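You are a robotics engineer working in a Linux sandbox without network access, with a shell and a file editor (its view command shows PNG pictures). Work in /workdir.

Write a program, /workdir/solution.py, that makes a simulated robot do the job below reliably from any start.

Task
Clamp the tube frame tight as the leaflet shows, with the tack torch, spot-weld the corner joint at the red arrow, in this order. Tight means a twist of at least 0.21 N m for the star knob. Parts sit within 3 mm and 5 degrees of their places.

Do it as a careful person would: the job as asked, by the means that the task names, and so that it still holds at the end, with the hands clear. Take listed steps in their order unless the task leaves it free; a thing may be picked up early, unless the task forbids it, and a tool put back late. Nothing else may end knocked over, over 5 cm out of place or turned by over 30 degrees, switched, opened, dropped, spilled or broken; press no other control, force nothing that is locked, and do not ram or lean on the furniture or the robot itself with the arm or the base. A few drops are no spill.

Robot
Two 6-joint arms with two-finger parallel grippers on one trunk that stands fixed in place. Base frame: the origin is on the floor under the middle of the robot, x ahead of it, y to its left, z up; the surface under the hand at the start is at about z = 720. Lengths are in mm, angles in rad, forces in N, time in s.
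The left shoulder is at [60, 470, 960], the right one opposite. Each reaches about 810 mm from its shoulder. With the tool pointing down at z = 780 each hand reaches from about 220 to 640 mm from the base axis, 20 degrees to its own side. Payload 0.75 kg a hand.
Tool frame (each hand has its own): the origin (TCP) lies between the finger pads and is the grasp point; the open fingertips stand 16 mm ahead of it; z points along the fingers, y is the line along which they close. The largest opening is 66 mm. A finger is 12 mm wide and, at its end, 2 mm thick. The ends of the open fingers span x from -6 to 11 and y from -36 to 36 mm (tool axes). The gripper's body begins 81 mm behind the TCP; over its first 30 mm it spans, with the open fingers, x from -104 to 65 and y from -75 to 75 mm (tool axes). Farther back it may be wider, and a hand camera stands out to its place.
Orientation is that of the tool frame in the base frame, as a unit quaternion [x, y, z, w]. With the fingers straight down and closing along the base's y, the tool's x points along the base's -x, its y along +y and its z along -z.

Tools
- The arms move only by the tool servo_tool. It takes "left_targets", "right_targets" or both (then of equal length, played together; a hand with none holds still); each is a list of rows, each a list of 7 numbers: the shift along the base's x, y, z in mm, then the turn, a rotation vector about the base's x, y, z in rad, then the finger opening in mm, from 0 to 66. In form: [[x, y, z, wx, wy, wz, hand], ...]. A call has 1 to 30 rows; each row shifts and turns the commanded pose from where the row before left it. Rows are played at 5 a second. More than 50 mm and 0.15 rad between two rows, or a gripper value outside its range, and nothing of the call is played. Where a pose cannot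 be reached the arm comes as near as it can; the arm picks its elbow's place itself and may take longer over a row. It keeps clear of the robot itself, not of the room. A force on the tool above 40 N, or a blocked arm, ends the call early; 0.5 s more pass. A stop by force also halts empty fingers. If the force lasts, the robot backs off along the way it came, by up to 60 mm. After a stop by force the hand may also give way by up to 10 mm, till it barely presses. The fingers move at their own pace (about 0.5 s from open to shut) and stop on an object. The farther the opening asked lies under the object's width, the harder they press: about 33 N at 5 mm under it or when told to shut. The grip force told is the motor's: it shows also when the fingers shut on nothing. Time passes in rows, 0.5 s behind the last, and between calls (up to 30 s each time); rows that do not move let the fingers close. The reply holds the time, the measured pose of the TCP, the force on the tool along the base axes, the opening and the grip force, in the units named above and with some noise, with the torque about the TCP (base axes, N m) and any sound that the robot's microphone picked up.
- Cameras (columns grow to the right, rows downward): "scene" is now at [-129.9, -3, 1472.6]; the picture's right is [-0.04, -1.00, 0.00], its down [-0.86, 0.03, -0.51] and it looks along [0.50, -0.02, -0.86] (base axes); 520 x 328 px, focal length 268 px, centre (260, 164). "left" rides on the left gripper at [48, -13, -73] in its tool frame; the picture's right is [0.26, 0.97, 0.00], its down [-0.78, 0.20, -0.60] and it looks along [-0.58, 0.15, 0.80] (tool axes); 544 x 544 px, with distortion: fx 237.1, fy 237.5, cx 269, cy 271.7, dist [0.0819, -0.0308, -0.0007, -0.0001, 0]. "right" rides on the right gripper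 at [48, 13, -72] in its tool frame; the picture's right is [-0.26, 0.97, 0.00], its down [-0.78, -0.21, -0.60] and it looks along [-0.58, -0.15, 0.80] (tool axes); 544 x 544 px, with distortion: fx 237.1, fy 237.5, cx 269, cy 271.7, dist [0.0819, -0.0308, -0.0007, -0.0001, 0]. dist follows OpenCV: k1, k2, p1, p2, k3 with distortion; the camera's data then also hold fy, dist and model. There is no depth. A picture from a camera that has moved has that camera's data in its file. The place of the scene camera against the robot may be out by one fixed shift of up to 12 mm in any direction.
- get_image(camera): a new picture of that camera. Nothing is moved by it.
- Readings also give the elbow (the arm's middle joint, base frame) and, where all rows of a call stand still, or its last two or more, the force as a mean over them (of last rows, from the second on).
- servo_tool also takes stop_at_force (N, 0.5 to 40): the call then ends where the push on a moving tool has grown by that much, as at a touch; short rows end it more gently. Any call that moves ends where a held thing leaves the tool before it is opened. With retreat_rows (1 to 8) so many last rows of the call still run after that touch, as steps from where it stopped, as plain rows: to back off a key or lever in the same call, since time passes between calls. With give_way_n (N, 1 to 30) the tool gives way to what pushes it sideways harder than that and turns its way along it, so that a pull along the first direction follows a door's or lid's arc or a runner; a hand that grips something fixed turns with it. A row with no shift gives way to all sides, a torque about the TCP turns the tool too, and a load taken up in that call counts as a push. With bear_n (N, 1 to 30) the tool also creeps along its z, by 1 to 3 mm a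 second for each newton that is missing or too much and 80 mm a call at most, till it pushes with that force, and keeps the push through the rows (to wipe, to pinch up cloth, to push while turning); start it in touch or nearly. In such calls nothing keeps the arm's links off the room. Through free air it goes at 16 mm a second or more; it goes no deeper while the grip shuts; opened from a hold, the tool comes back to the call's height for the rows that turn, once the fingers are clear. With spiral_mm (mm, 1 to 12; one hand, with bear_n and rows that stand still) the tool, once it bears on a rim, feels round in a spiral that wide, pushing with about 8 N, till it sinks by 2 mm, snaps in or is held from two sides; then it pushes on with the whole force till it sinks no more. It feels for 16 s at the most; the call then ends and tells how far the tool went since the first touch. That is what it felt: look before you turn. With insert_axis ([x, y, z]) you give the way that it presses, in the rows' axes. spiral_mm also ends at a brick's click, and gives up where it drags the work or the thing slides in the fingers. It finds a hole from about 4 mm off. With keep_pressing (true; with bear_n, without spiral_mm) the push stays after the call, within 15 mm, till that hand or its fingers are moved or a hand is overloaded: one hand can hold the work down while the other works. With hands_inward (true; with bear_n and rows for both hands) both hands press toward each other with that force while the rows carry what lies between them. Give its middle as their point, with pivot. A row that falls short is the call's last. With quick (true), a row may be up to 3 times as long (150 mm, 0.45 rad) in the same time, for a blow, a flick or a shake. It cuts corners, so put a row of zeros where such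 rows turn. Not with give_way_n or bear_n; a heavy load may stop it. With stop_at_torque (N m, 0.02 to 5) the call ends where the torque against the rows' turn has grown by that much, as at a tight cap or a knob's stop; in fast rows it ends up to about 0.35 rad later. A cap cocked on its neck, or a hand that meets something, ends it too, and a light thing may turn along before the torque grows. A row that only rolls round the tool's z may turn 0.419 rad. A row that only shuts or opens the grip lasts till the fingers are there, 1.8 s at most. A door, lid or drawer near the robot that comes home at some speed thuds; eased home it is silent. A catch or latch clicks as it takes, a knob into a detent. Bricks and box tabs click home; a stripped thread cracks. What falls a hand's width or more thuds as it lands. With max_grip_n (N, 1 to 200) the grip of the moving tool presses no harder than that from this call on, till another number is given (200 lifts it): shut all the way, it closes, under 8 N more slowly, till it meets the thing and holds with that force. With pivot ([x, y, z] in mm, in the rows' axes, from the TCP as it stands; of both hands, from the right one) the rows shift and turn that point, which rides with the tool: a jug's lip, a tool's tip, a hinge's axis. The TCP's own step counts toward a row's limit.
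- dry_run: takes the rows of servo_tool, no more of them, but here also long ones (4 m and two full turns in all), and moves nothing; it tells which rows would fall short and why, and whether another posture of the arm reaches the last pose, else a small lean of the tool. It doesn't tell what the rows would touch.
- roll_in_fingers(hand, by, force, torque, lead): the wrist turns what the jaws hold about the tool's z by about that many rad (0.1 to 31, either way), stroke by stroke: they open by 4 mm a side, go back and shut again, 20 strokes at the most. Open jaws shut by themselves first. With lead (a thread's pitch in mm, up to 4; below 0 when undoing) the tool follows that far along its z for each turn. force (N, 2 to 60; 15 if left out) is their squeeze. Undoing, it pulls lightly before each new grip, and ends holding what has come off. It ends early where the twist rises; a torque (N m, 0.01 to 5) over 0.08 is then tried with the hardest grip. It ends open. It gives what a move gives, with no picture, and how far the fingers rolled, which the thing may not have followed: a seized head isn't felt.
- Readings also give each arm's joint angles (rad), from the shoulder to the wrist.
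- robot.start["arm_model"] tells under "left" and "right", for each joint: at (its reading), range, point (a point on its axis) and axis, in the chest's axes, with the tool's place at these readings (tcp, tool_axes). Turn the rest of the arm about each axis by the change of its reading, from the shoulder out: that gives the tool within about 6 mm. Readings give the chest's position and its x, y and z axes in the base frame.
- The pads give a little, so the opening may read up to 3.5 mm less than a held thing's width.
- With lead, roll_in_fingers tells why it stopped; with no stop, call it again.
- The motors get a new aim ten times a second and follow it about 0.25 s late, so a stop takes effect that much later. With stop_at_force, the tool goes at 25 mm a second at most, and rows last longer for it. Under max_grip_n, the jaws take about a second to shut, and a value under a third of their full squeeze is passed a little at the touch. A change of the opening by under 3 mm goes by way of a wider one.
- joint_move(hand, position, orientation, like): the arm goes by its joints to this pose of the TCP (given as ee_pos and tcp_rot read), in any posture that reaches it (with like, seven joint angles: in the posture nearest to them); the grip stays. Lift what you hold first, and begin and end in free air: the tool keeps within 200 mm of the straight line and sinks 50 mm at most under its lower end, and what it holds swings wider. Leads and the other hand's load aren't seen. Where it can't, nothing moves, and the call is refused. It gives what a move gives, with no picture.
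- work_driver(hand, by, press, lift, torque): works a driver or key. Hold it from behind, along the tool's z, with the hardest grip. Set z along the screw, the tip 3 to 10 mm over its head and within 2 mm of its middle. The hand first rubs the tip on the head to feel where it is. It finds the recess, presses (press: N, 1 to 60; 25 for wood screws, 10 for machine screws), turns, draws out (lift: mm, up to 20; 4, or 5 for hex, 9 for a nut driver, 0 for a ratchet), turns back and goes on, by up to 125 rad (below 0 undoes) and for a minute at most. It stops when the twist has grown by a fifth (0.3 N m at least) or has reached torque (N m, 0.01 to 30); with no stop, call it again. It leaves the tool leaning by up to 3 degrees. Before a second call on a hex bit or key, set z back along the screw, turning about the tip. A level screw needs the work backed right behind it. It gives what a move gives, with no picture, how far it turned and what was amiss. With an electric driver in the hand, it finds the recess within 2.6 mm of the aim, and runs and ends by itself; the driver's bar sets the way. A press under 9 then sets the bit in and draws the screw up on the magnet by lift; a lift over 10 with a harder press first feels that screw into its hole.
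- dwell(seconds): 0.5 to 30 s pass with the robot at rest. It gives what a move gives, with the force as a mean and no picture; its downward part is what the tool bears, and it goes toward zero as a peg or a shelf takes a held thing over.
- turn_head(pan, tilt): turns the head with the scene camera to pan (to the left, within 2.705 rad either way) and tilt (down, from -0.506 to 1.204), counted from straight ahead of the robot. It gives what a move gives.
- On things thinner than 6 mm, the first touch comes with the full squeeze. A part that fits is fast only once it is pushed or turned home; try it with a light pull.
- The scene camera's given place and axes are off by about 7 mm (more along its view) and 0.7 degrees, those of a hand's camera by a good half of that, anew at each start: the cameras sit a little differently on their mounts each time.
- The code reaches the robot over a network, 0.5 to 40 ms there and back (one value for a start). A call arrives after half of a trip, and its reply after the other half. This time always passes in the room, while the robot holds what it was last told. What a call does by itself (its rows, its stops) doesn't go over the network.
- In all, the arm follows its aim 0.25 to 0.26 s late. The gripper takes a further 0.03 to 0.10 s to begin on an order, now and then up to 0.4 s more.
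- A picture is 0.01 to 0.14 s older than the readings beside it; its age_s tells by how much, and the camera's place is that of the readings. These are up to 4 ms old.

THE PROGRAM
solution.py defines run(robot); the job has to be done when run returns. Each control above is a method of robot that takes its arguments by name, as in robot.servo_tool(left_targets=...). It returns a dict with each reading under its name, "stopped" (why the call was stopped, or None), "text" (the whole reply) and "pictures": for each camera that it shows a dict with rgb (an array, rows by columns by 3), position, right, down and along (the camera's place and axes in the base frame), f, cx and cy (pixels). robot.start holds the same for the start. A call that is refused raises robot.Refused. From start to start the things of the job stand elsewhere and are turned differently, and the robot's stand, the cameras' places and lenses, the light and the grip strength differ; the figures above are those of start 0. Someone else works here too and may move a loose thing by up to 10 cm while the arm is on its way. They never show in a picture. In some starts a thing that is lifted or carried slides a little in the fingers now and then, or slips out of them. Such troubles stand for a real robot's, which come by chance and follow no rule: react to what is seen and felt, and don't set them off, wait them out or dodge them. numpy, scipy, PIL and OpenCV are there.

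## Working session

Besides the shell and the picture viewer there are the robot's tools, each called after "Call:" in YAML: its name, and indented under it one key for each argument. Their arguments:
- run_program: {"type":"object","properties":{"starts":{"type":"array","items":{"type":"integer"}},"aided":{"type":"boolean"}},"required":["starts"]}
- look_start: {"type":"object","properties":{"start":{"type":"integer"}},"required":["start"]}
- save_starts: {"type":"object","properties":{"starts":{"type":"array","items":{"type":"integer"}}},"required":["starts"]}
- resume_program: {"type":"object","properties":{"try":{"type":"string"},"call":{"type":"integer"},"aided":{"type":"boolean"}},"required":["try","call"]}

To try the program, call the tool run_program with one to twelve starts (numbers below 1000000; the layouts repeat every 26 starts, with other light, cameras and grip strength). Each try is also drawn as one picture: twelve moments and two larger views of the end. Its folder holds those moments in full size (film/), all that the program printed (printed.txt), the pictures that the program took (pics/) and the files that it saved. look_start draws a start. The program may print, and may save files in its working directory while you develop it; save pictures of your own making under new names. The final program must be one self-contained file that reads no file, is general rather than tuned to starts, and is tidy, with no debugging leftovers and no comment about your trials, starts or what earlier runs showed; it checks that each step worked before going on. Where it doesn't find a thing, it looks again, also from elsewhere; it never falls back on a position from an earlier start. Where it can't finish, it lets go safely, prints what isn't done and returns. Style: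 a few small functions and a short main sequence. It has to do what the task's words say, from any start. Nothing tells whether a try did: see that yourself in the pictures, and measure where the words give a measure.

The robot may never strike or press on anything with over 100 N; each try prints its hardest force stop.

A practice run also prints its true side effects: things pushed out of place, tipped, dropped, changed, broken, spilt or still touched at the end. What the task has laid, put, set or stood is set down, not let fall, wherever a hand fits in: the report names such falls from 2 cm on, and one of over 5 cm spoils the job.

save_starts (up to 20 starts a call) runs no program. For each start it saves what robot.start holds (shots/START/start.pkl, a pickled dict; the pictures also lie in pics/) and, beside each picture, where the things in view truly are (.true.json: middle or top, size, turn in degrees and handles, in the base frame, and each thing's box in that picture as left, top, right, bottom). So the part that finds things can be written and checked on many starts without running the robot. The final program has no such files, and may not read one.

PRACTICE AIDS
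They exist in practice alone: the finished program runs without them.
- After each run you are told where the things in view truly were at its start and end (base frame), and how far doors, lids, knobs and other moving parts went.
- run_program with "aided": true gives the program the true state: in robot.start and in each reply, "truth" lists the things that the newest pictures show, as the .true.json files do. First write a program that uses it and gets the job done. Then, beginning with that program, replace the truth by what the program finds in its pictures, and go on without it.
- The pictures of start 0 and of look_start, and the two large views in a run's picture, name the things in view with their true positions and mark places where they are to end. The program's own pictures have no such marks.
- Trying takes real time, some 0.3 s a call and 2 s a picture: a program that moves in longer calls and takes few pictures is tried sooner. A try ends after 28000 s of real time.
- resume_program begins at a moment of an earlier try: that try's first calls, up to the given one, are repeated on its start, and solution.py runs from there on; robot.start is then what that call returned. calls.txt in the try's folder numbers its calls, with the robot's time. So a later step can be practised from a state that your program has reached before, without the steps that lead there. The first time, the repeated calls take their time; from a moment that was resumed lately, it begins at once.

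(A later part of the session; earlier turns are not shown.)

View /workdir/tmp/a.png

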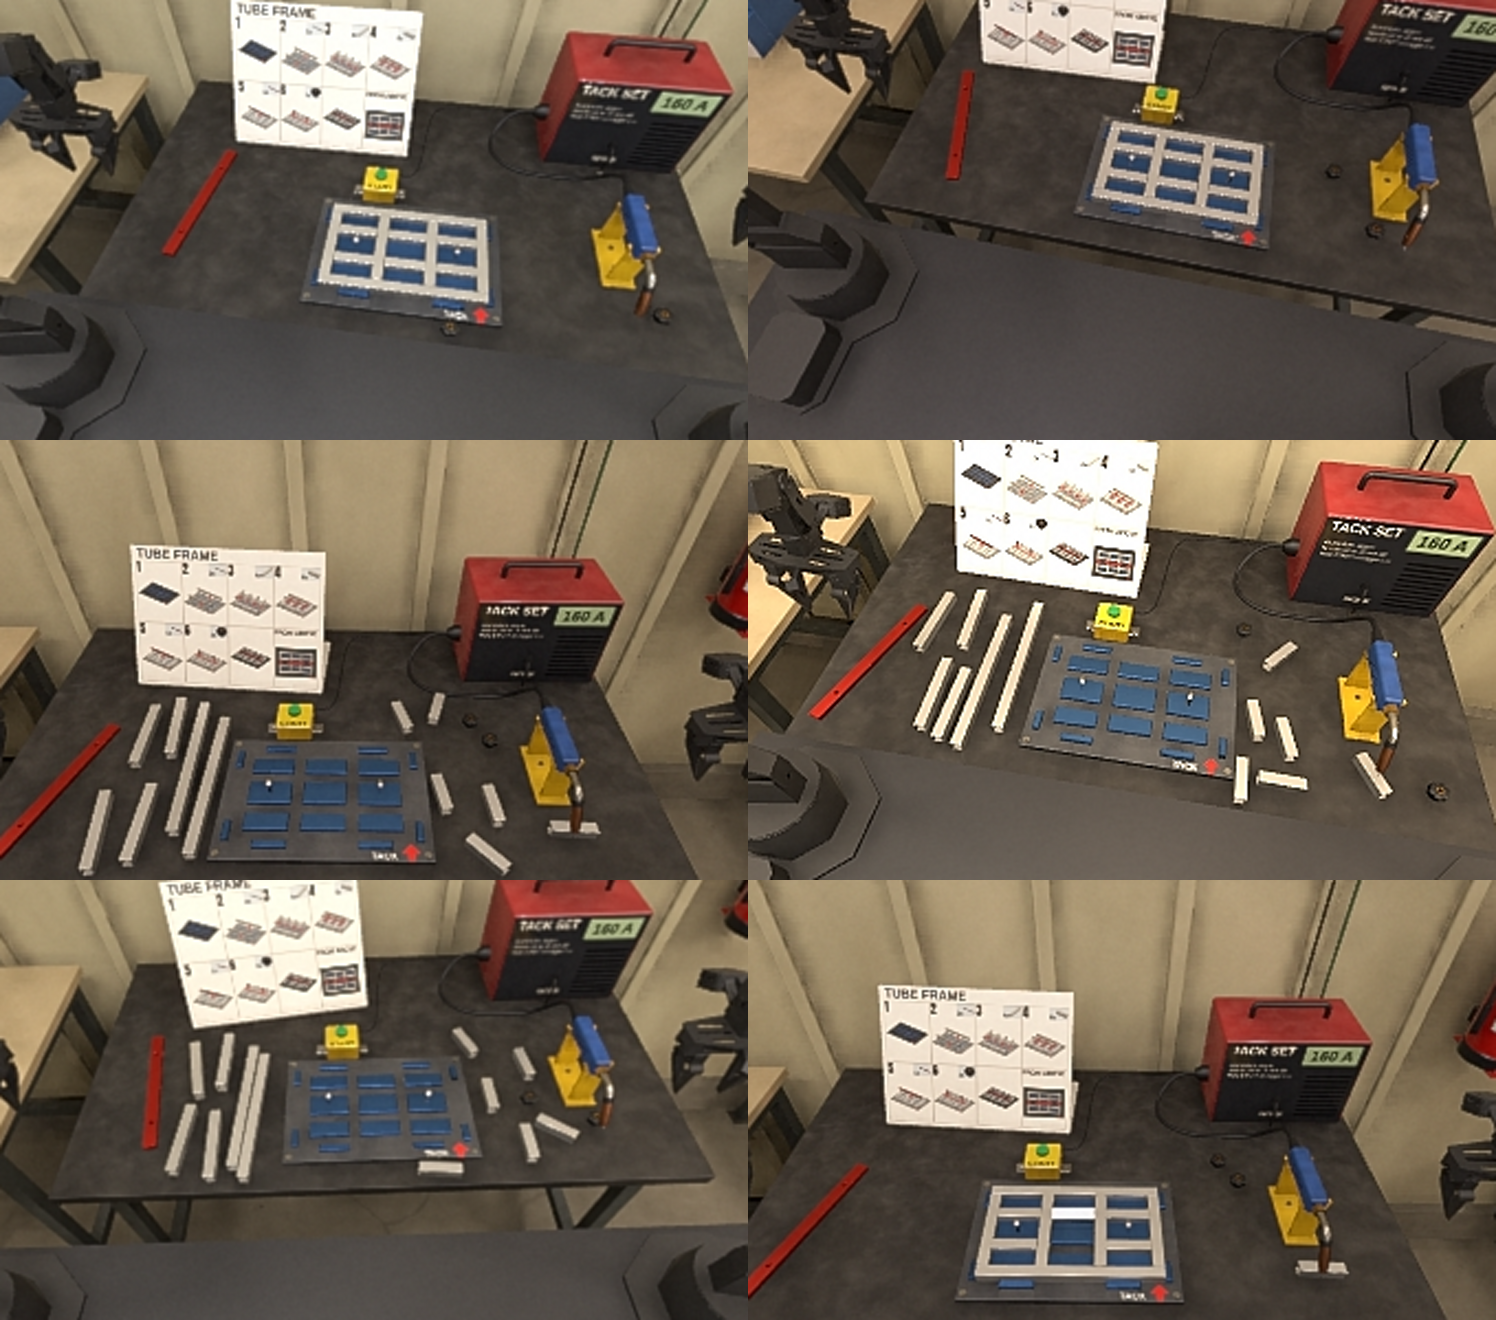

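```bash
cd /workdir && wc -l src/*.py && cat src/a_geometry.py src/b_vision.py src/c_parts.py
```

```text
  114 src/a_geometry.py
  212 src/b_vision.py
  262 src/c_parts.py
  257 src/d_arm.py
  146 src/e_plan.py
  321 src/f_cell.py
   90 src/g_fit.py
  106 src/h_knob.py
  117 src/i_torch.py
   56 src/z_main.py
 1681 total
"""Builds the tube frame in its jig, clamps it and tacks the marked corner.

Lengths are in mm. The world frame is the jig's: its origin is the middle of the
plate's top, x points away from the robot, y to the left and z up. Each arm is
calibrated against the jig's blue blocks through its own hand camera.
"""
import itertools

import cv2
import numpy as np
from scipy.optimize import least_squares
from scipy.spatial.transform import Rotation

BENCH_HEIGHT, TABLE = 720.0, -12.0
DEG = np.pi / 180
DOWN = np.diag([-1.0, 1.0, -1.0, 1.0])


def log(*a):  #DBG
    print(CELL.robot.stamp() if CELL else "", *a, file=LOG, flush=True)  #DBG
CELL, LOG = None, None  #DBG
np.set_printoptions(precision=2, suppress=True, linewidth=200)  #DBG
class Failed(Exception):
    """A step that could not be done."""


class Again(Failed):
    """Something is not as expected: look, and try the step again."""


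# ---------------------------------------------------------------- poses

def shift(x=0.0, y=0.0, z=0.0):
    pose = np.eye(4)
    pose[:3, 3] = x, y, z
    return pose


def twist(v):
    """Pose of a shift v[:3] and a rotation vector v[3:]; also of a stack of them."""
    v = np.array(v, float)
    pose = np.zeros(v.shape[:-1] + (4, 4))
    pose[..., :3, :3] = Rotation.from_rotvec(v[..., 3:]).as_matrix()
    pose[..., :3, 3] = v[..., :3]
    pose[..., 3, 3] = 1
    return pose


def untwist(pose):
    return np.r_[pose[:3, 3], Rotation.from_matrix(pose[:3, :3]).as_rotvec()]


def turn(axis, angle):
    pose, i, j = np.eye(4), (axis + 1) % 3, (axis + 2) % 3
    pose[i, i] = pose[j, j] = np.cos(angle)
    pose[j, i], pose[i, j] = np.sin(angle), -np.sin(angle)
    return pose


def rx(angle):
    return turn(0, angle)


def ry(angle):
    return turn(1, angle)


def rz(angle):
    return turn(2, angle)


def flat(x, y, z, yaw=0.0):
    return shift(x, y, z) @ rz(yaw)


def frame(origin, *axes):
    pose = shift(*origin)
    pose[:3, :3] = Rotation.from_matrix(np.array(axes).T).as_matrix()
    return pose


def apply(pose, points):
    """Points carried by a pose; a stack of poses gives a stack of point sets."""
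    moved = np.asarray(points, float) @ np.swapaxes(pose[..., :3, :3], -1, -2)
    return moved + (pose[:3, 3] if pose.ndim == 2 else pose[:, None, :3, 3])


def yaw_of(pose):
    return np.arctan2(pose[1, 0], pose[0, 0])


def wrap(angle, period=2 * np.pi):
    return (angle + period / 2) % period - period / 2


def circle(count):
    angles = np.arange(count) * 2 * np.pi / count
    return np.stack([np.cos(angles), np.sin(angles)], 1)


def grid(*axes):
    return np.stack(np.meshgrid(*axes, indexing="ij"), -1).reshape(-1, len(axes)).astype(float)


def span(x0, x1, y0, y1, z0, z1):
    """The box between these bounds: its pose and half size."""
    return shift((x0 + x1) / 2, (y0 + y1) / 2, (z0 + z1) / 2), np.array([x1 - x0, y1 - y0, z1 - z0]) / 2


def carried(pose, boxes):
    return [(pose @ inner, half) for inner, half in boxes]


inv, norm = np.linalg.inv, np.linalg.norm


# ---------------------------------------------------------------- pictures

class Picture:
    """A picture with its lens. `read` is the camera's pose as the robot reads it,
    `pose` the best estimate of it in the world, `hidden` what the fingers cover."""

    def __init__(self, data):
        self.rgb = data["rgb"].astype(np.float32)
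        self.grey = self.rgb.mean(2)
        self.read = frame(*(data[key] for key in ("position", "right", "down", "along")))
        self.focal = np.array([data["f"], data.get("fy", data["f"])])
        self.centre = np.array([data["cx"], data["cy"]])
        self.lens = data.get("dist", np.zeros(5))
        self.pose = self.read
        self.hidden = np.zeros(self.grey.shape, np.float32)

    def distort(self, xy):
        k1, k2, p1, p2, k3 = self.lens
        x, y = xy[..., 0], xy[..., 1]
        r2 = np.minimum(x * x + y * y, 3.0)
        gain = 1 + r2 * (k1 + r2 * (k2 + r2 * k3))
        return np.stack([x * gain + 2 * p1 * x * y + p2 * (r2 + 2 * x * x),
                         y * gain + p1 * (r2 + 2 * y * y) + 2 * p2 * x * y], -1)

    def pixels(self, points):
        """Pixels of points given in the camera's frame."""
        xy = np.clip(points[..., :2] / np.maximum(points[..., 2:], 0.1), -4, 4)
        return self.distort(xy) * self.focal + self.centre

    def project(self, points):
        return self.pixels(apply(inv(self.pose), points))

    def rays(self, pixels):
        """World directions in which pixels look."""
        xy = seen = (np.asarray(pixels, float) - self.centre) / self.focal
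        for _ in range(10):
            xy = xy + seen - self.distort(xy)
        rays = np.concatenate([xy, np.ones_like(xy[..., :1])], -1) @ self.pose[:3, :3].T
        return rays / norm(rays, axis=-1, keepdims=True)

    def on_plane(self, pixels, z):
        rays = self.rays(pixels)
        return self.pose[:3, 3] + rays * (z - self.pose[2, 3]) / np.minimum(rays[..., 2:], -1e-3)

    def shows(self, pixels):
        return sample(self.hidden, pixels, outside=1.0) < 0.01

    def blueness(self):
        red, _, blue = cv2.split(cv2.GaussianBlur(self.rgb, (0, 0), 0.6))
        return (blue - red) / (blue + red + 12)


def sample(image, pixels, outside=0.0):
    """Values of an image at any array of pixels."""
    at = np.asarray(pixels, np.float32).reshape(-1, 2)
    padded = np.resize(at, (len(at) // 1000 + 1, 1000, 2)) if len(at) else np.zeros((1, 1, 2), np.float32)
    values = cv2.remap(image, padded, None, cv2.INTER_LINEAR, borderValue=(outside,) * 3)
    return values.reshape(-1, *image.shape[2:])[:len(at)].reshape(np.shape(pixels)[:-1] + image.shape[2:])


def blobs(mask, least):
    """Pixel coordinates of each connected patch of at least that many pixels."""
    count, labels, stats, _ = cv2.connectedComponentsWithStats(mask.astype(np.uint8), connectivity=4)
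    return [np.argwhere(labels == i)[:, ::-1] for i in range(1, count) if stats[i, cv2.CC_STAT_AREA] >= least]


def outline(corners, spacing, margin=1.5):
    """Samples along a level, counter-clockwise polygon: point, direction, outward normal."""
    corners, rows = np.array(corners, float), []
    for a, b in zip(corners, np.roll(corners, -1, 0)):
        length = norm(b - a)
        along = (b - a) / length
        for s in np.linspace(margin, length - margin, max(int(length / spacing) + 1, 8 if length > 18 else 3)):
            rows.append([a + s * along, along, np.cross(along, [0, 0, 1])])
    return np.array(rows)


def rectangle(x0, x1, y0, y1, z):
    return [(x0, y0, z), (x1, y0, z), (x1, y1, z), (x0, y1, z)]


def edge_pixels(pic, view, edges):
    """Pixels and outward pixel normals of edge samples; `view` is their frame seen from the camera."""
    at = pic.pixels(apply(view, edges[:, 0]))
    along = pic.pixels(apply(view, edges[:, 0] + 0.1 * edges[:, 1])) - at
    out = pic.pixels(apply(view, edges[:, 0] + 0.1 * edges[:, 2])) - at
    normal = along[..., ::-1] * [1, -1] / (norm(along, axis=-1, keepdims=True) + 1e-9)
    return at, normal * np.sign((normal * out).sum(-1, keepdims=True))


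def find_steps(field, at, normal, reach):
    """Place and height of the field's best rise within `reach` pixels along each normal."""
    offsets = np.arange(-reach - 1, reach + 1.01, 0.25)
    profile = sample(field, at[:, None] + offsets[:, None] * normal[:, None])
    rise, offsets = profile[:, 6:] - profile[:, :-6], offsets[3:-3]
    best = np.argmax((rise * (1 - 0.4 * (offsets / reach) ** 2))[:, 1:-1], 1) + 1
    near = abs(np.arange(len(offsets)) - best[:, None]) <= 6
    height = (rise * near).max(1)
    weight = np.maximum(rise - 0.6 * height[:, None], 0) * near + 1e-9 * near
    return at + ((weight * offsets).sum(1) / weight.sum(1))[:, None] * normal, height


def solve(errors, x, sigma, scale):
    """Robust least squares with a prior of zero +- sigma; gives the solution and its spread."""
    for _ in range(5):
        error = errors(x)
        slope = np.stack([(errors(x + 0.001 * step) - error) / 0.001 for step in np.diag(sigma)], 1)
        weighted = slope.T / (scale ** 2 + error ** 2) / 4
        spread = inv(weighted @ slope + np.eye(len(x)))
        x = x - sigma * (spread @ (weighted @ error + x / sigma))
    return x, spread * np.outer(sigma, sigma)


def behind(eye, points, boxes):
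    """Which points are covered from `eye` by one of the boxes (pose, half size)."""
    covered = np.zeros(len(points), bool)
    for pose, half in boxes:
        start = apply(inv(pose), eye)
        ray = apply(inv(pose), points) - start + 1e-9
        a, b = (-half - start) / ray, (half - start) / ray
        enter, leave = np.minimum(a, b).max(1), np.maximum(a, b).min(1)
        covered |= (enter < leave) & (leave > 0) & (enter < 1 - 2.5 / norm(ray, axis=1))
    return covered


# ---------------------------------------------------------------- the jig

BLOCK_TOP, BLOCK_WALL, CHAMFER = 7.8, 5.5, 2.3
BLOCKS = [(x0, x1, y - 39.65, y + 39.65)
          for x0, x1 in ((-79.65, -45.35), (-24.65, 24.65), (45.35, 79.65)) for y in (-100, 0, 100)]
BLOCKS += [(*sorted((sx * x0, sx * x1)), *sorted((sy * y0, sy * y1))) for sx in (-1, 1) for sy in (-1, 1)
           for x0, x1, y0, y1 in ((100.35, 113.45, 60.4, 119.6), (60.3, 99.6, 160.35, 173.5))]
BLOCK_CENTRES = np.array([((x0 + x1) / 2, (y0 + y1) / 2, BLOCK_WALL) for x0, x1, y0, y1 in BLOCKS])
BLOCK_AREAS = np.array([(x1 - x0 + 3) * (y1 - y0 + 3) for x0, x1, y0, y1 in BLOCKS])


def block_edges():
    """Samples on the blocks' level edges: point, direction, and the normals of both faces."""
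    up, rows = np.array([0, 0, 1.0]), []
    for x0, x1, y0, y1 in BLOCKS:
        for z, inset, faces in ((0, 0, (-9, 0)), (BLOCK_WALL, 0, (0, 1)), (BLOCK_TOP, CHAMFER, (1, 9))):
            for point, along, out in outline(rectangle(x0 + inset, x1 - inset, y0 + inset, y1 - inset, z), 5, 2.5):
                a, b = (np.sign(k) * up if abs(k) > 1 else out + k * up for k in faces)
                rows.append([point, along, a + b, a, b])
    return np.array(rows)


BLOCK_EDGES = block_edges()


def match_blocks(pic, sigma):
    """Moves the picture's pose so that its blue patches fall on the blocks, if enough of them do."""
    patches = [p for p in blobs(pic.blueness() > 0.12, 12) if pic.shows(p + [[[3, 3]], [[-3, -3]]]).all()]
    shapes = [cv2.minAreaRect(pic.on_plane(p, BLOCK_WALL)[:, :2].astype(np.float32)) for p in patches]
    if len(shapes) < 6:
        return False
    centres, areas = np.array([(*s[0], BLOCK_WALL) for s in shapes]), np.array([np.prod(s[1]) + 1 for s in shapes])
    alike = abs(np.log(areas[:, None] / BLOCK_AREAS)) < 0.75
    pixels = pic.project(centres)

    def pairs(points, limit):
        gaps = np.where(alike, norm(points[:, None] - BLOCK_CENTRES, axis=2), 1e3)
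        return gaps.argmin(1), np.maximum(1 - (gaps.min(1) / limit) ** 2, 0)

    guesses = [shift(*BLOCK_CENTRES[j]) @ rz(yaw) @ shift(*-centres[i])
               for i, j in np.argwhere(alike) for yaw in np.arange(-24, 25, 4) * DEG]
    if not guesses:
        return False
    pic.pose = max(guesses, key=lambda guess: pairs(apply(guess, centres), 24)[1].sum()) @ pic.pose
    for limit in (24, 15, 10):
        block, good = pairs(pic.on_plane(pixels, BLOCK_WALL), limit)
        if (good > 0).sum() < 6:
            return False
        points, targets, start = BLOCK_CENTRES[block[good > 0]], pixels[good > 0], pic.pose
        x, _ = solve(lambda x: (pic.pixels(apply(inv(start @ twist(x)), points)) - targets).ravel(),
                     np.zeros(6), sigma, 1.0)
        pic.pose = start @ twist(x)
    return True


def track_jig(pic, sigma, boxes=(), reaches=(8, 4, 2)):
    """Refines the picture's pose on the blocks' outlines. Gives its spread, or None if they don't fit."""
    start, x, blue = pic.pose, np.zeros(6), pic.blueness()
    if (blue > 0.15).sum() < 100:
        return None
    field = pic.rgb[..., 0] - pic.rgb[..., 2] * np.median((pic.rgb[..., 0] / (pic.rgb[..., 2] + 1))[blue > 0.15])
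    eye = start[:3, 3]
    facing = np.einsum("nfk,nk->nf", BLOCK_EDGES[:, 3:], eye - BLOCK_EDGES[:, 0]) > 0
    edges = BLOCK_EDGES[facing[:, 0] != facing[:, 1]]
    blocks = [(shift(*c[:2], 0), np.array([(x1 - x0) / 2 - 1, (y1 - y0) / 2 - 1, BLOCK_WALL + 1]))
              for c, (x0, x1, y0, y1) in zip(BLOCK_CENTRES, BLOCKS)]
    edges = edges[~behind(eye, edges[:, 0], [*((pose, half + 1) for pose, half in boxes), *blocks])]
    for reach in reaches:
        at, normal = edge_pixels(pic, inv(start @ twist(x)), edges)
        found, height = find_steps(field, at, normal, reach)
        shown = pic.shows(at + 3 * normal) & pic.shows(at - 3 * normal)
        use = shown & (height > 5) & (sample(blue, found - 2 * normal) > 0.1) & (sample(blue, found + 2 * normal) < 0.06)
        if use.sum() < 30:
            return None

        def errors(x):
            return ((pic.pixels(apply(inv(start @ twist(x)), edges[use, 0])) - found[use]) * normal[use]).sum(1)

        x, spread = solve(errors, x, sigma, reach / 6)
    share = (abs(errors(x)) < 0.7).sum() / shown.sum()
    pic.info = (int(shown.sum()), int(use.sum()), round(share, 2), round(float(np.median(abs(errors(x)))), 2))  #DBG
    if share < 0.35:
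        return None
    pic.pose = start @ twist(x)
    return spread


# ---------------------------------------------------------------- parts

SIZES = {"long tube": (320, 20, 20), "cross tube": (159, 20, 20), "short tube": (79, 20, 20),
         "clamp bar": (320, 25, 10), "star knob": (32, 32, 20),
         "tack torch": (134, 32, 36), "nozzle": (46, 17, 17), "start button": (26, 26, 16)}
COUNTS = {"long tube": 2, "cross tube": 4, "short tube": 6, "clamp bar": 1, "star knob": 2, "tack torch": 1}
HOLE, RING = 5.0, 6.0
NOZZLE = shift(-155.5, 0, -57.5) @ ry(-57 * DEG) @ shift(x=23)
TORCH_ENDS = [span(-130, -65, -7, 7, -11, 8), (NOZZLE @ shift(x=6), np.array([29, 8, 8])), span(65, 110, -9, 9, -9, 9)]
TORCH_HEIGHT, BUTTON_HEIGHT = 90.2, 33.0
BALL = np.array([(a * c, a * s, b) for a, b in circle(16) for c, s in circle(16)[:8]])
ROUNDED = {"tack torch": np.concatenate([corner + 6.5 * BALL for corner in grid((-60.5, 60.5), (-9.5, 9.5), (-11.5, 11.5))]),
           "nozzle": np.array([(x, *r * way) for x, r in ((-23, 6.3), (-12, 8.3), (23, 8.5)) for way in circle(32)])}


class Part:
    """A part as a box about its middle, with x along its length."""

    def __init__(self, kind, pose):
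        self.kind, self.pose, self.half = kind, pose, np.array(SIZES[kind]) / 2
        self.score, self.placed, self.lost = 0.0, False, False
        self.points = np.concatenate([apply(inner, box_points(half, 8)) for inner, half in self.shape])
        if kind == "star knob":
            self.points = self.points[norm(self.points[:, :2], axis=1) < 17.5]

    @property
    def shape(self):
        return [(np.eye(4), self.half), *(TORCH_ENDS if self.kind == "tack torch" else ())]

    @property
    def box(self):
        return self.pose, self.half * ([0.9, 0.9, 1] if self.kind == "star knob" else 1)

    @property
    def boxes(self):
        return [self.box] + carried(self.pose, self.shape[1:])

    @property
    def on_table(self):
        return self.pose[2, 3] - self.half[2] < TABLE + 1

    def off(self, pose):
        """How far the lower edges of both ends lie from where they would in that pose, along its axes."""
        ends = self.half * [[-1, 0, -1], [1, 0, -1]]
        return apply(inv(pose) @ self.pose, ends) - ends


def box_points(half, spacing):
    """Points on the faces of a box."""
    points = grid(*(np.linspace(-h, h, int(2 * h / spacing) + 2) for h in half))
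    return points[(abs(points) >= np.array(half) - 1e-6).any(1)]


def distance_to(box, points):
    """Signed distances of points from a box."""
    out = abs(apply(inv(box[0]), points)) - box[1]
    return norm(np.maximum(out, 0), axis=-1) + np.minimum(out.max(-1), 0)


def paint_of(pic, kind):
    """A picture in which parts of this kind are bright: by their metal, colour or brass ring."""
    red, green, blue = cv2.split(pic.rgb)
    if kind == "star knob":
        return red - np.median(((red + 1) / (blue + 1))[(pic.grey > 25) & (pic.hidden == 0)]) * blue
    if kind == "nozzle":
        return 300 * (red - green) / (red + green + 60)
    return {"clamp bar": red - green + 40, "tack torch": blue - red}.get(kind, pic.rgb.min(2))


def rim(x, z, radius, outward):
    return [[(x + radius * u, radius * v, z), (-v, u, 0), (outward * u, outward * v, 0)] for u, v in circle(24)]


def silhouette(points, eye):
    """Edge samples round a convex body as the eye sees it."""
    seen = (points - eye) @ np.linalg.svd(eye[None])[2].T
    hull = points[cv2.convexHull((seen[:, 1:] / seen[:, :1]).astype(np.float32), returnPoints=False)[:, 0]]
    hull = np.r_[hull, hull[:1]]
    way = np.r_[0, np.cumsum(norm(np.diff(hull, axis=0), axis=1))]
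    ring = np.array([np.interp(np.arange(0, way[-1], 2.0), way, column) for column in hull.T]).T
    along = np.roll(ring, -1, 0) - np.roll(ring, 1, 0)
    out = np.cross(along, ring - eye)
    out *= np.sign((out * ring).sum(1, keepdims=True)) / norm(out, axis=1, keepdims=True)
    return np.stack([ring, along / norm(along, axis=1, keepdims=True), out], 1)


def box_edges(part, eye):
    """Edge samples of the top face, its holes and the foot of the side turned to the eye (in the part's frame),
    the edge that each belongs to, and for each edge how many pixels it may seem to lie off."""
    a, b, c = part.half
    if part.kind == "star knob":
        return np.array(rim(0, c, RING, 1)), np.full(24, 4), np.ones(6)
    if part.kind in ROUNDED:
        edges = silhouette(ROUNDED[part.kind], eye)
        edges = edges[edges[:, 0, 0] < a - 2] if part.kind == "nozzle" else edges
        return edges, np.where(abs(edges[:, 2, 0]) > 0.3, 5, 4), np.full(6, 0.3)
    edges = outline(rectangle(-a, a, -b, b, c), 3.0, 2.5)
    group = np.round(np.arctan2(edges[:, 2, 1], edges[:, 2, 0]) / (np.pi / 2)).astype(int) % 4
    turned = np.array([eye[0] - a, eye[1] - b, -eye[0] - a, -eye[1] - b])
    side = (group % 2 == 1) & (turned[group] > 6)
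    foot = edges[side] - [[0, 0, 2 * c], [0, 0, 0], [0, 0, 1]]
    holes = rim(-100, c, HOLE, -1) + rim(100, c, HOLE, -1) if part.kind == "clamp bar" else []
    blur = np.r_[np.where(turned > -2, 1.0, 0.2), 1.0, 1.0]
    return np.array([*edges, *foot, *holes]), np.r_[group, [4] * len(foot), [5] * len(holes)].astype(int), blur


class Outline:
    """The edges of a part as one picture shows them."""

    def __init__(self, pic, part, boxes, ends):
        self.pic, self.view, self.field = pic, inv(pic.pose) @ part.pose, -paint_of(pic, part.kind)
        self.edges, self.group, blur = box_edges(part, inv(self.view)[:3, 3])
        self.blur = blur * min(pic.focal[0] / norm(self.view[:3, 3]) + 0.2, 1.5)
        self.end = np.isin(self.group, (0, 2, 5))
        eye, points = pic.pose[:3, 3], apply(part.pose, self.edges[:, 0])
        blend = behind(eye, eye + 4 * (points - eye), [(pose, half + 4) for pose, half in boxes if "tube" in part.kind])
        self.clear = ~behind(eye, points, boxes) & ~(self.end & {"all": False, "clear": blend, "none": True}[ends])

    def search(self, x, reach):
        at, self.normal = edge_pixels(self.pic, self.view @ twist(x), self.edges)
        self.found, height = find_steps(self.field, at, self.normal, reach)
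        self.shown = self.clear & self.pic.shows(at + 2 * self.normal) & self.pic.shows(at - 2 * self.normal)
        self.weight = np.sqrt(np.clip(height / 40, 0, 1)) * (self.shown & (height > 7))

    def errors(self, x, bias):
        off = self.pic.pixels(apply(self.view @ twist(x), self.edges[:, 0])) - self.found
        return ((off * self.normal).sum(1) - bias[self.group]) * self.weight


def fit_box(pics, part, sigma, reaches, boxes=(), ends="all"):
    """Moves a part, within sigma along and about its own axes, onto its edges in the pictures; of its ends
    "all", "none" or those count that stand "clear" of the boxes behind them.
    Gives the share of its visible edges that were found: that of its sides or of its ends, if less."""
    outlines, x = [Outline(pic, part, boxes, ends) for pic in pics], np.zeros(6 + 6 * len(pics))

    def errors(x):
        return np.concatenate([o.errors(x[:6], bias) for o, bias in zip(outlines, x[6:].reshape(-1, 6))])

    def every(name):
        return np.concatenate([getattr(o, name) for o in outlines])

    for reach in reaches:
        for o in outlines:
            o.search(x[:6], reach)
        if np.count_nonzero(every("weight")) < 12:
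            return 0.0
        x, _ = solve(errors, x, np.r_[sigma, every("blur")], max(reach / 5, 0.4))
    good, shown, end = abs(errors(x)) < 0.9 * every("weight"), every("shown"), every("end")
    part.pose = part.pose @ twist(x[:6])
    part.info = (int((shown & ~end).sum()), int((good & ~end).sum()), int((shown & end).sum()), int((good & end).sum()))  #DBG
    sides, tips = ((good & which).sum() / (shown & which).sum() if (shown & which).sum() > 3 else 0.6 for which in (~end, end))
    return min(sides, 1.4 * tips)


def on_bench(points):
    """Which points lie on the bench, in front of the leaflet and the welder."""
    x, y = points[..., 0], points[..., 1]
    return (x > -205) & (x < np.where(y > 30, 265, 335)) & (abs(y) < 620)


def heights_under(points, supports):
    """The height of the topmost of these level boxes under each point."""
    heights = np.full(len(points), TABLE)
    for pose, half in supports:
        over = (abs(apply(inv(pose), points))[:, :2] <= half[:2]).all(1)
        heights[over] = np.maximum(heights[over], pose[2, 3] + half[2])
    return heights


def lay(kind, x, y, yaw, supports):
    """A part lying level on what is there."""
    part = Part(kind, flat(x, y, 0, yaw))
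    part.pose[2, 3] = heights_under(apply(part.pose, part.points * [0.9, 0.5, 0]), supports).max() + part.half[2]
    return part


def guess_bars(pic, kinds, supports):
    """Tubes or the bar as patches of the right length suggest them."""
    paint, thick = paint_of(pic, kinds[0]), SIZES[kinds[0]][2]
    ground = pic.on_plane(grid(*map(np.arange, paint.shape))[:, ::-1], TABLE + thick).reshape(*paint.shape, 3)
    bench = on_bench(ground) & (pic.hidden == 0)
    if bench.sum() < 500:
        return
    dark, bright = np.percentile(paint[bench], [40, 99.7])
    for level in (0.3, 0.45, 0.6, 0.75, 0.88):
        for patch in blobs((pic.hidden == 0) & (paint > dark + level * max(bright - dark, 40)), 25):
            for height in (TABLE, 0, BLOCK_TOP, 20) if bench[patch[:, 1], patch[:, 0]].mean() > 0.5 else ():
                centre, size, angle = cv2.minAreaRect(pic.on_plane(patch, height + thick)[:, :2].astype(np.float32))
                for kind in kinds:
                    if -18 < max(size) - SIZES[kind][0] < 30 and 8 < min(size) < 50:
                        part = lay(kind, *centre, (angle + 90 * (size[0] < size[1])) * DEG, supports)
                        if abs(part.pose[2, 3] - thick / 2 - height) < 1:
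                            yield part


def overlap(a, b):
    return distance_to(a.box, apply(b.pose, box_points(b.half * [1, 0, 0], 8))).min() < 3


def find_bars(pic, known, supports):
    """The tubes and the bar that the picture shows besides the known parts."""
    found, sigma = [], np.array([12, 12, 0.01, 1e-5, 1e-5, 0.1])
    for kinds in (["long tube", "cross tube", "short tube"], ["clamp bar"]):
        for part in guess_bars(pic, kinds, supports):
            scale = pic.focal[0] / norm(part.pose[:3, 3] - pic.pose[:3, 3])
            part.score = fit_box([pic], part, sigma, (max(10 * scale, 3), max(4 * scale, 2), 1.5))
            found.append(part)
    parts = []
    for part in sorted(found, key=lambda part: -part.score - part.half[0] / 1000):
        if part.score > 0.6 and not any(overlap(part, other) for other in (*known, *parts)):
            parts.append(part)
    return parts


def find_torch(pic):
    """The torch in its stand, by its blue handle; None if the picture does not show it."""
    for patch in blobs(pic.blueness() > 0.12, 60):
        centre, size, angle = cv2.minAreaRect(pic.on_plane(patch, TORCH_HEIGHT)[:, :2].astype(np.float32))
        torch = Part("tack torch", flat(*centre, TORCH_HEIGHT, wrap((angle + 90 * (size[0] < size[1])) * DEG, np.pi)))
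        if 120 < max(size) < 190 and on_bench(torch.pose[:3, 3]):
            if fit_box([pic], torch, np.array([12, 12, 0.01, 1e-5, 1e-5, 0.1]), (4, 2, 1.5)) > 0.6:
                return torch


def find_button(pic):
    """The green START button; None if the picture does not show it."""
    red, green, blue = cv2.split(pic.rgb)
    for patch in sorted(blobs(green > 1.15 * np.maximum(red, blue) + 8, 5), key=len, reverse=True):
        centre = pic.on_plane(patch, BUTTON_HEIGHT).mean(0)
        if on_bench(centre):
            return Part("start button", shift(*centre))


def find_joint(pic):
    """The top of the frame's corner joint at the red arrow on the plate; None if no arrow shows."""
    points = grid(range(-134, 135, 2), range(-190, 191, 2), [0])
    red = points[sample(paint_of(pic, "nozzle"), pic.project(points)) > 55]
    return np.r_[np.sign(np.median(red[:, :2], 0)) * (80, 150), 20] if len(red) > 30 else None


def find_knobs(pic, centre, radius, supports):
    """The knobs whose brass rings show about a point, the clearest first."""
    steps = np.arange(-radius, radius + 1)
    pixels = pic.project(grid(steps, steps, [0]) + centre).reshape(len(steps), len(steps), 2)
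    brass = np.where(pic.shows(pixels), sample(paint_of(pic, "star knob"), pixels), 0).astype(np.float32)

    def moved(offset):
        return cv2.warpAffine(brass, np.c_[np.eye(2), offset], brass.shape)

    rises = [moved(4.9 * way) - np.maximum(moved(9.2 * way), brass) for way in circle(12)]
    score, knobs = np.partition(rises, 2, axis=0)[2], []
    for patch in blobs(score > 6, 1):
        v, u = patch[score[patch[:, 1], patch[:, 0]].argmax()]
        for height in (TABLE, 0, BLOCK_TOP, 20, 30):
            knob = lay("star knob", *pic.on_plane(pixels[u, v], height + 20)[:2], 0, supports)
            if knob.pose[2, 3] - 10 < height + 1:
                knob.score = score[u, v]
                knobs.append(knob)
                break
    return sorted(knobs, key=lambda knob: -knob.score)
```

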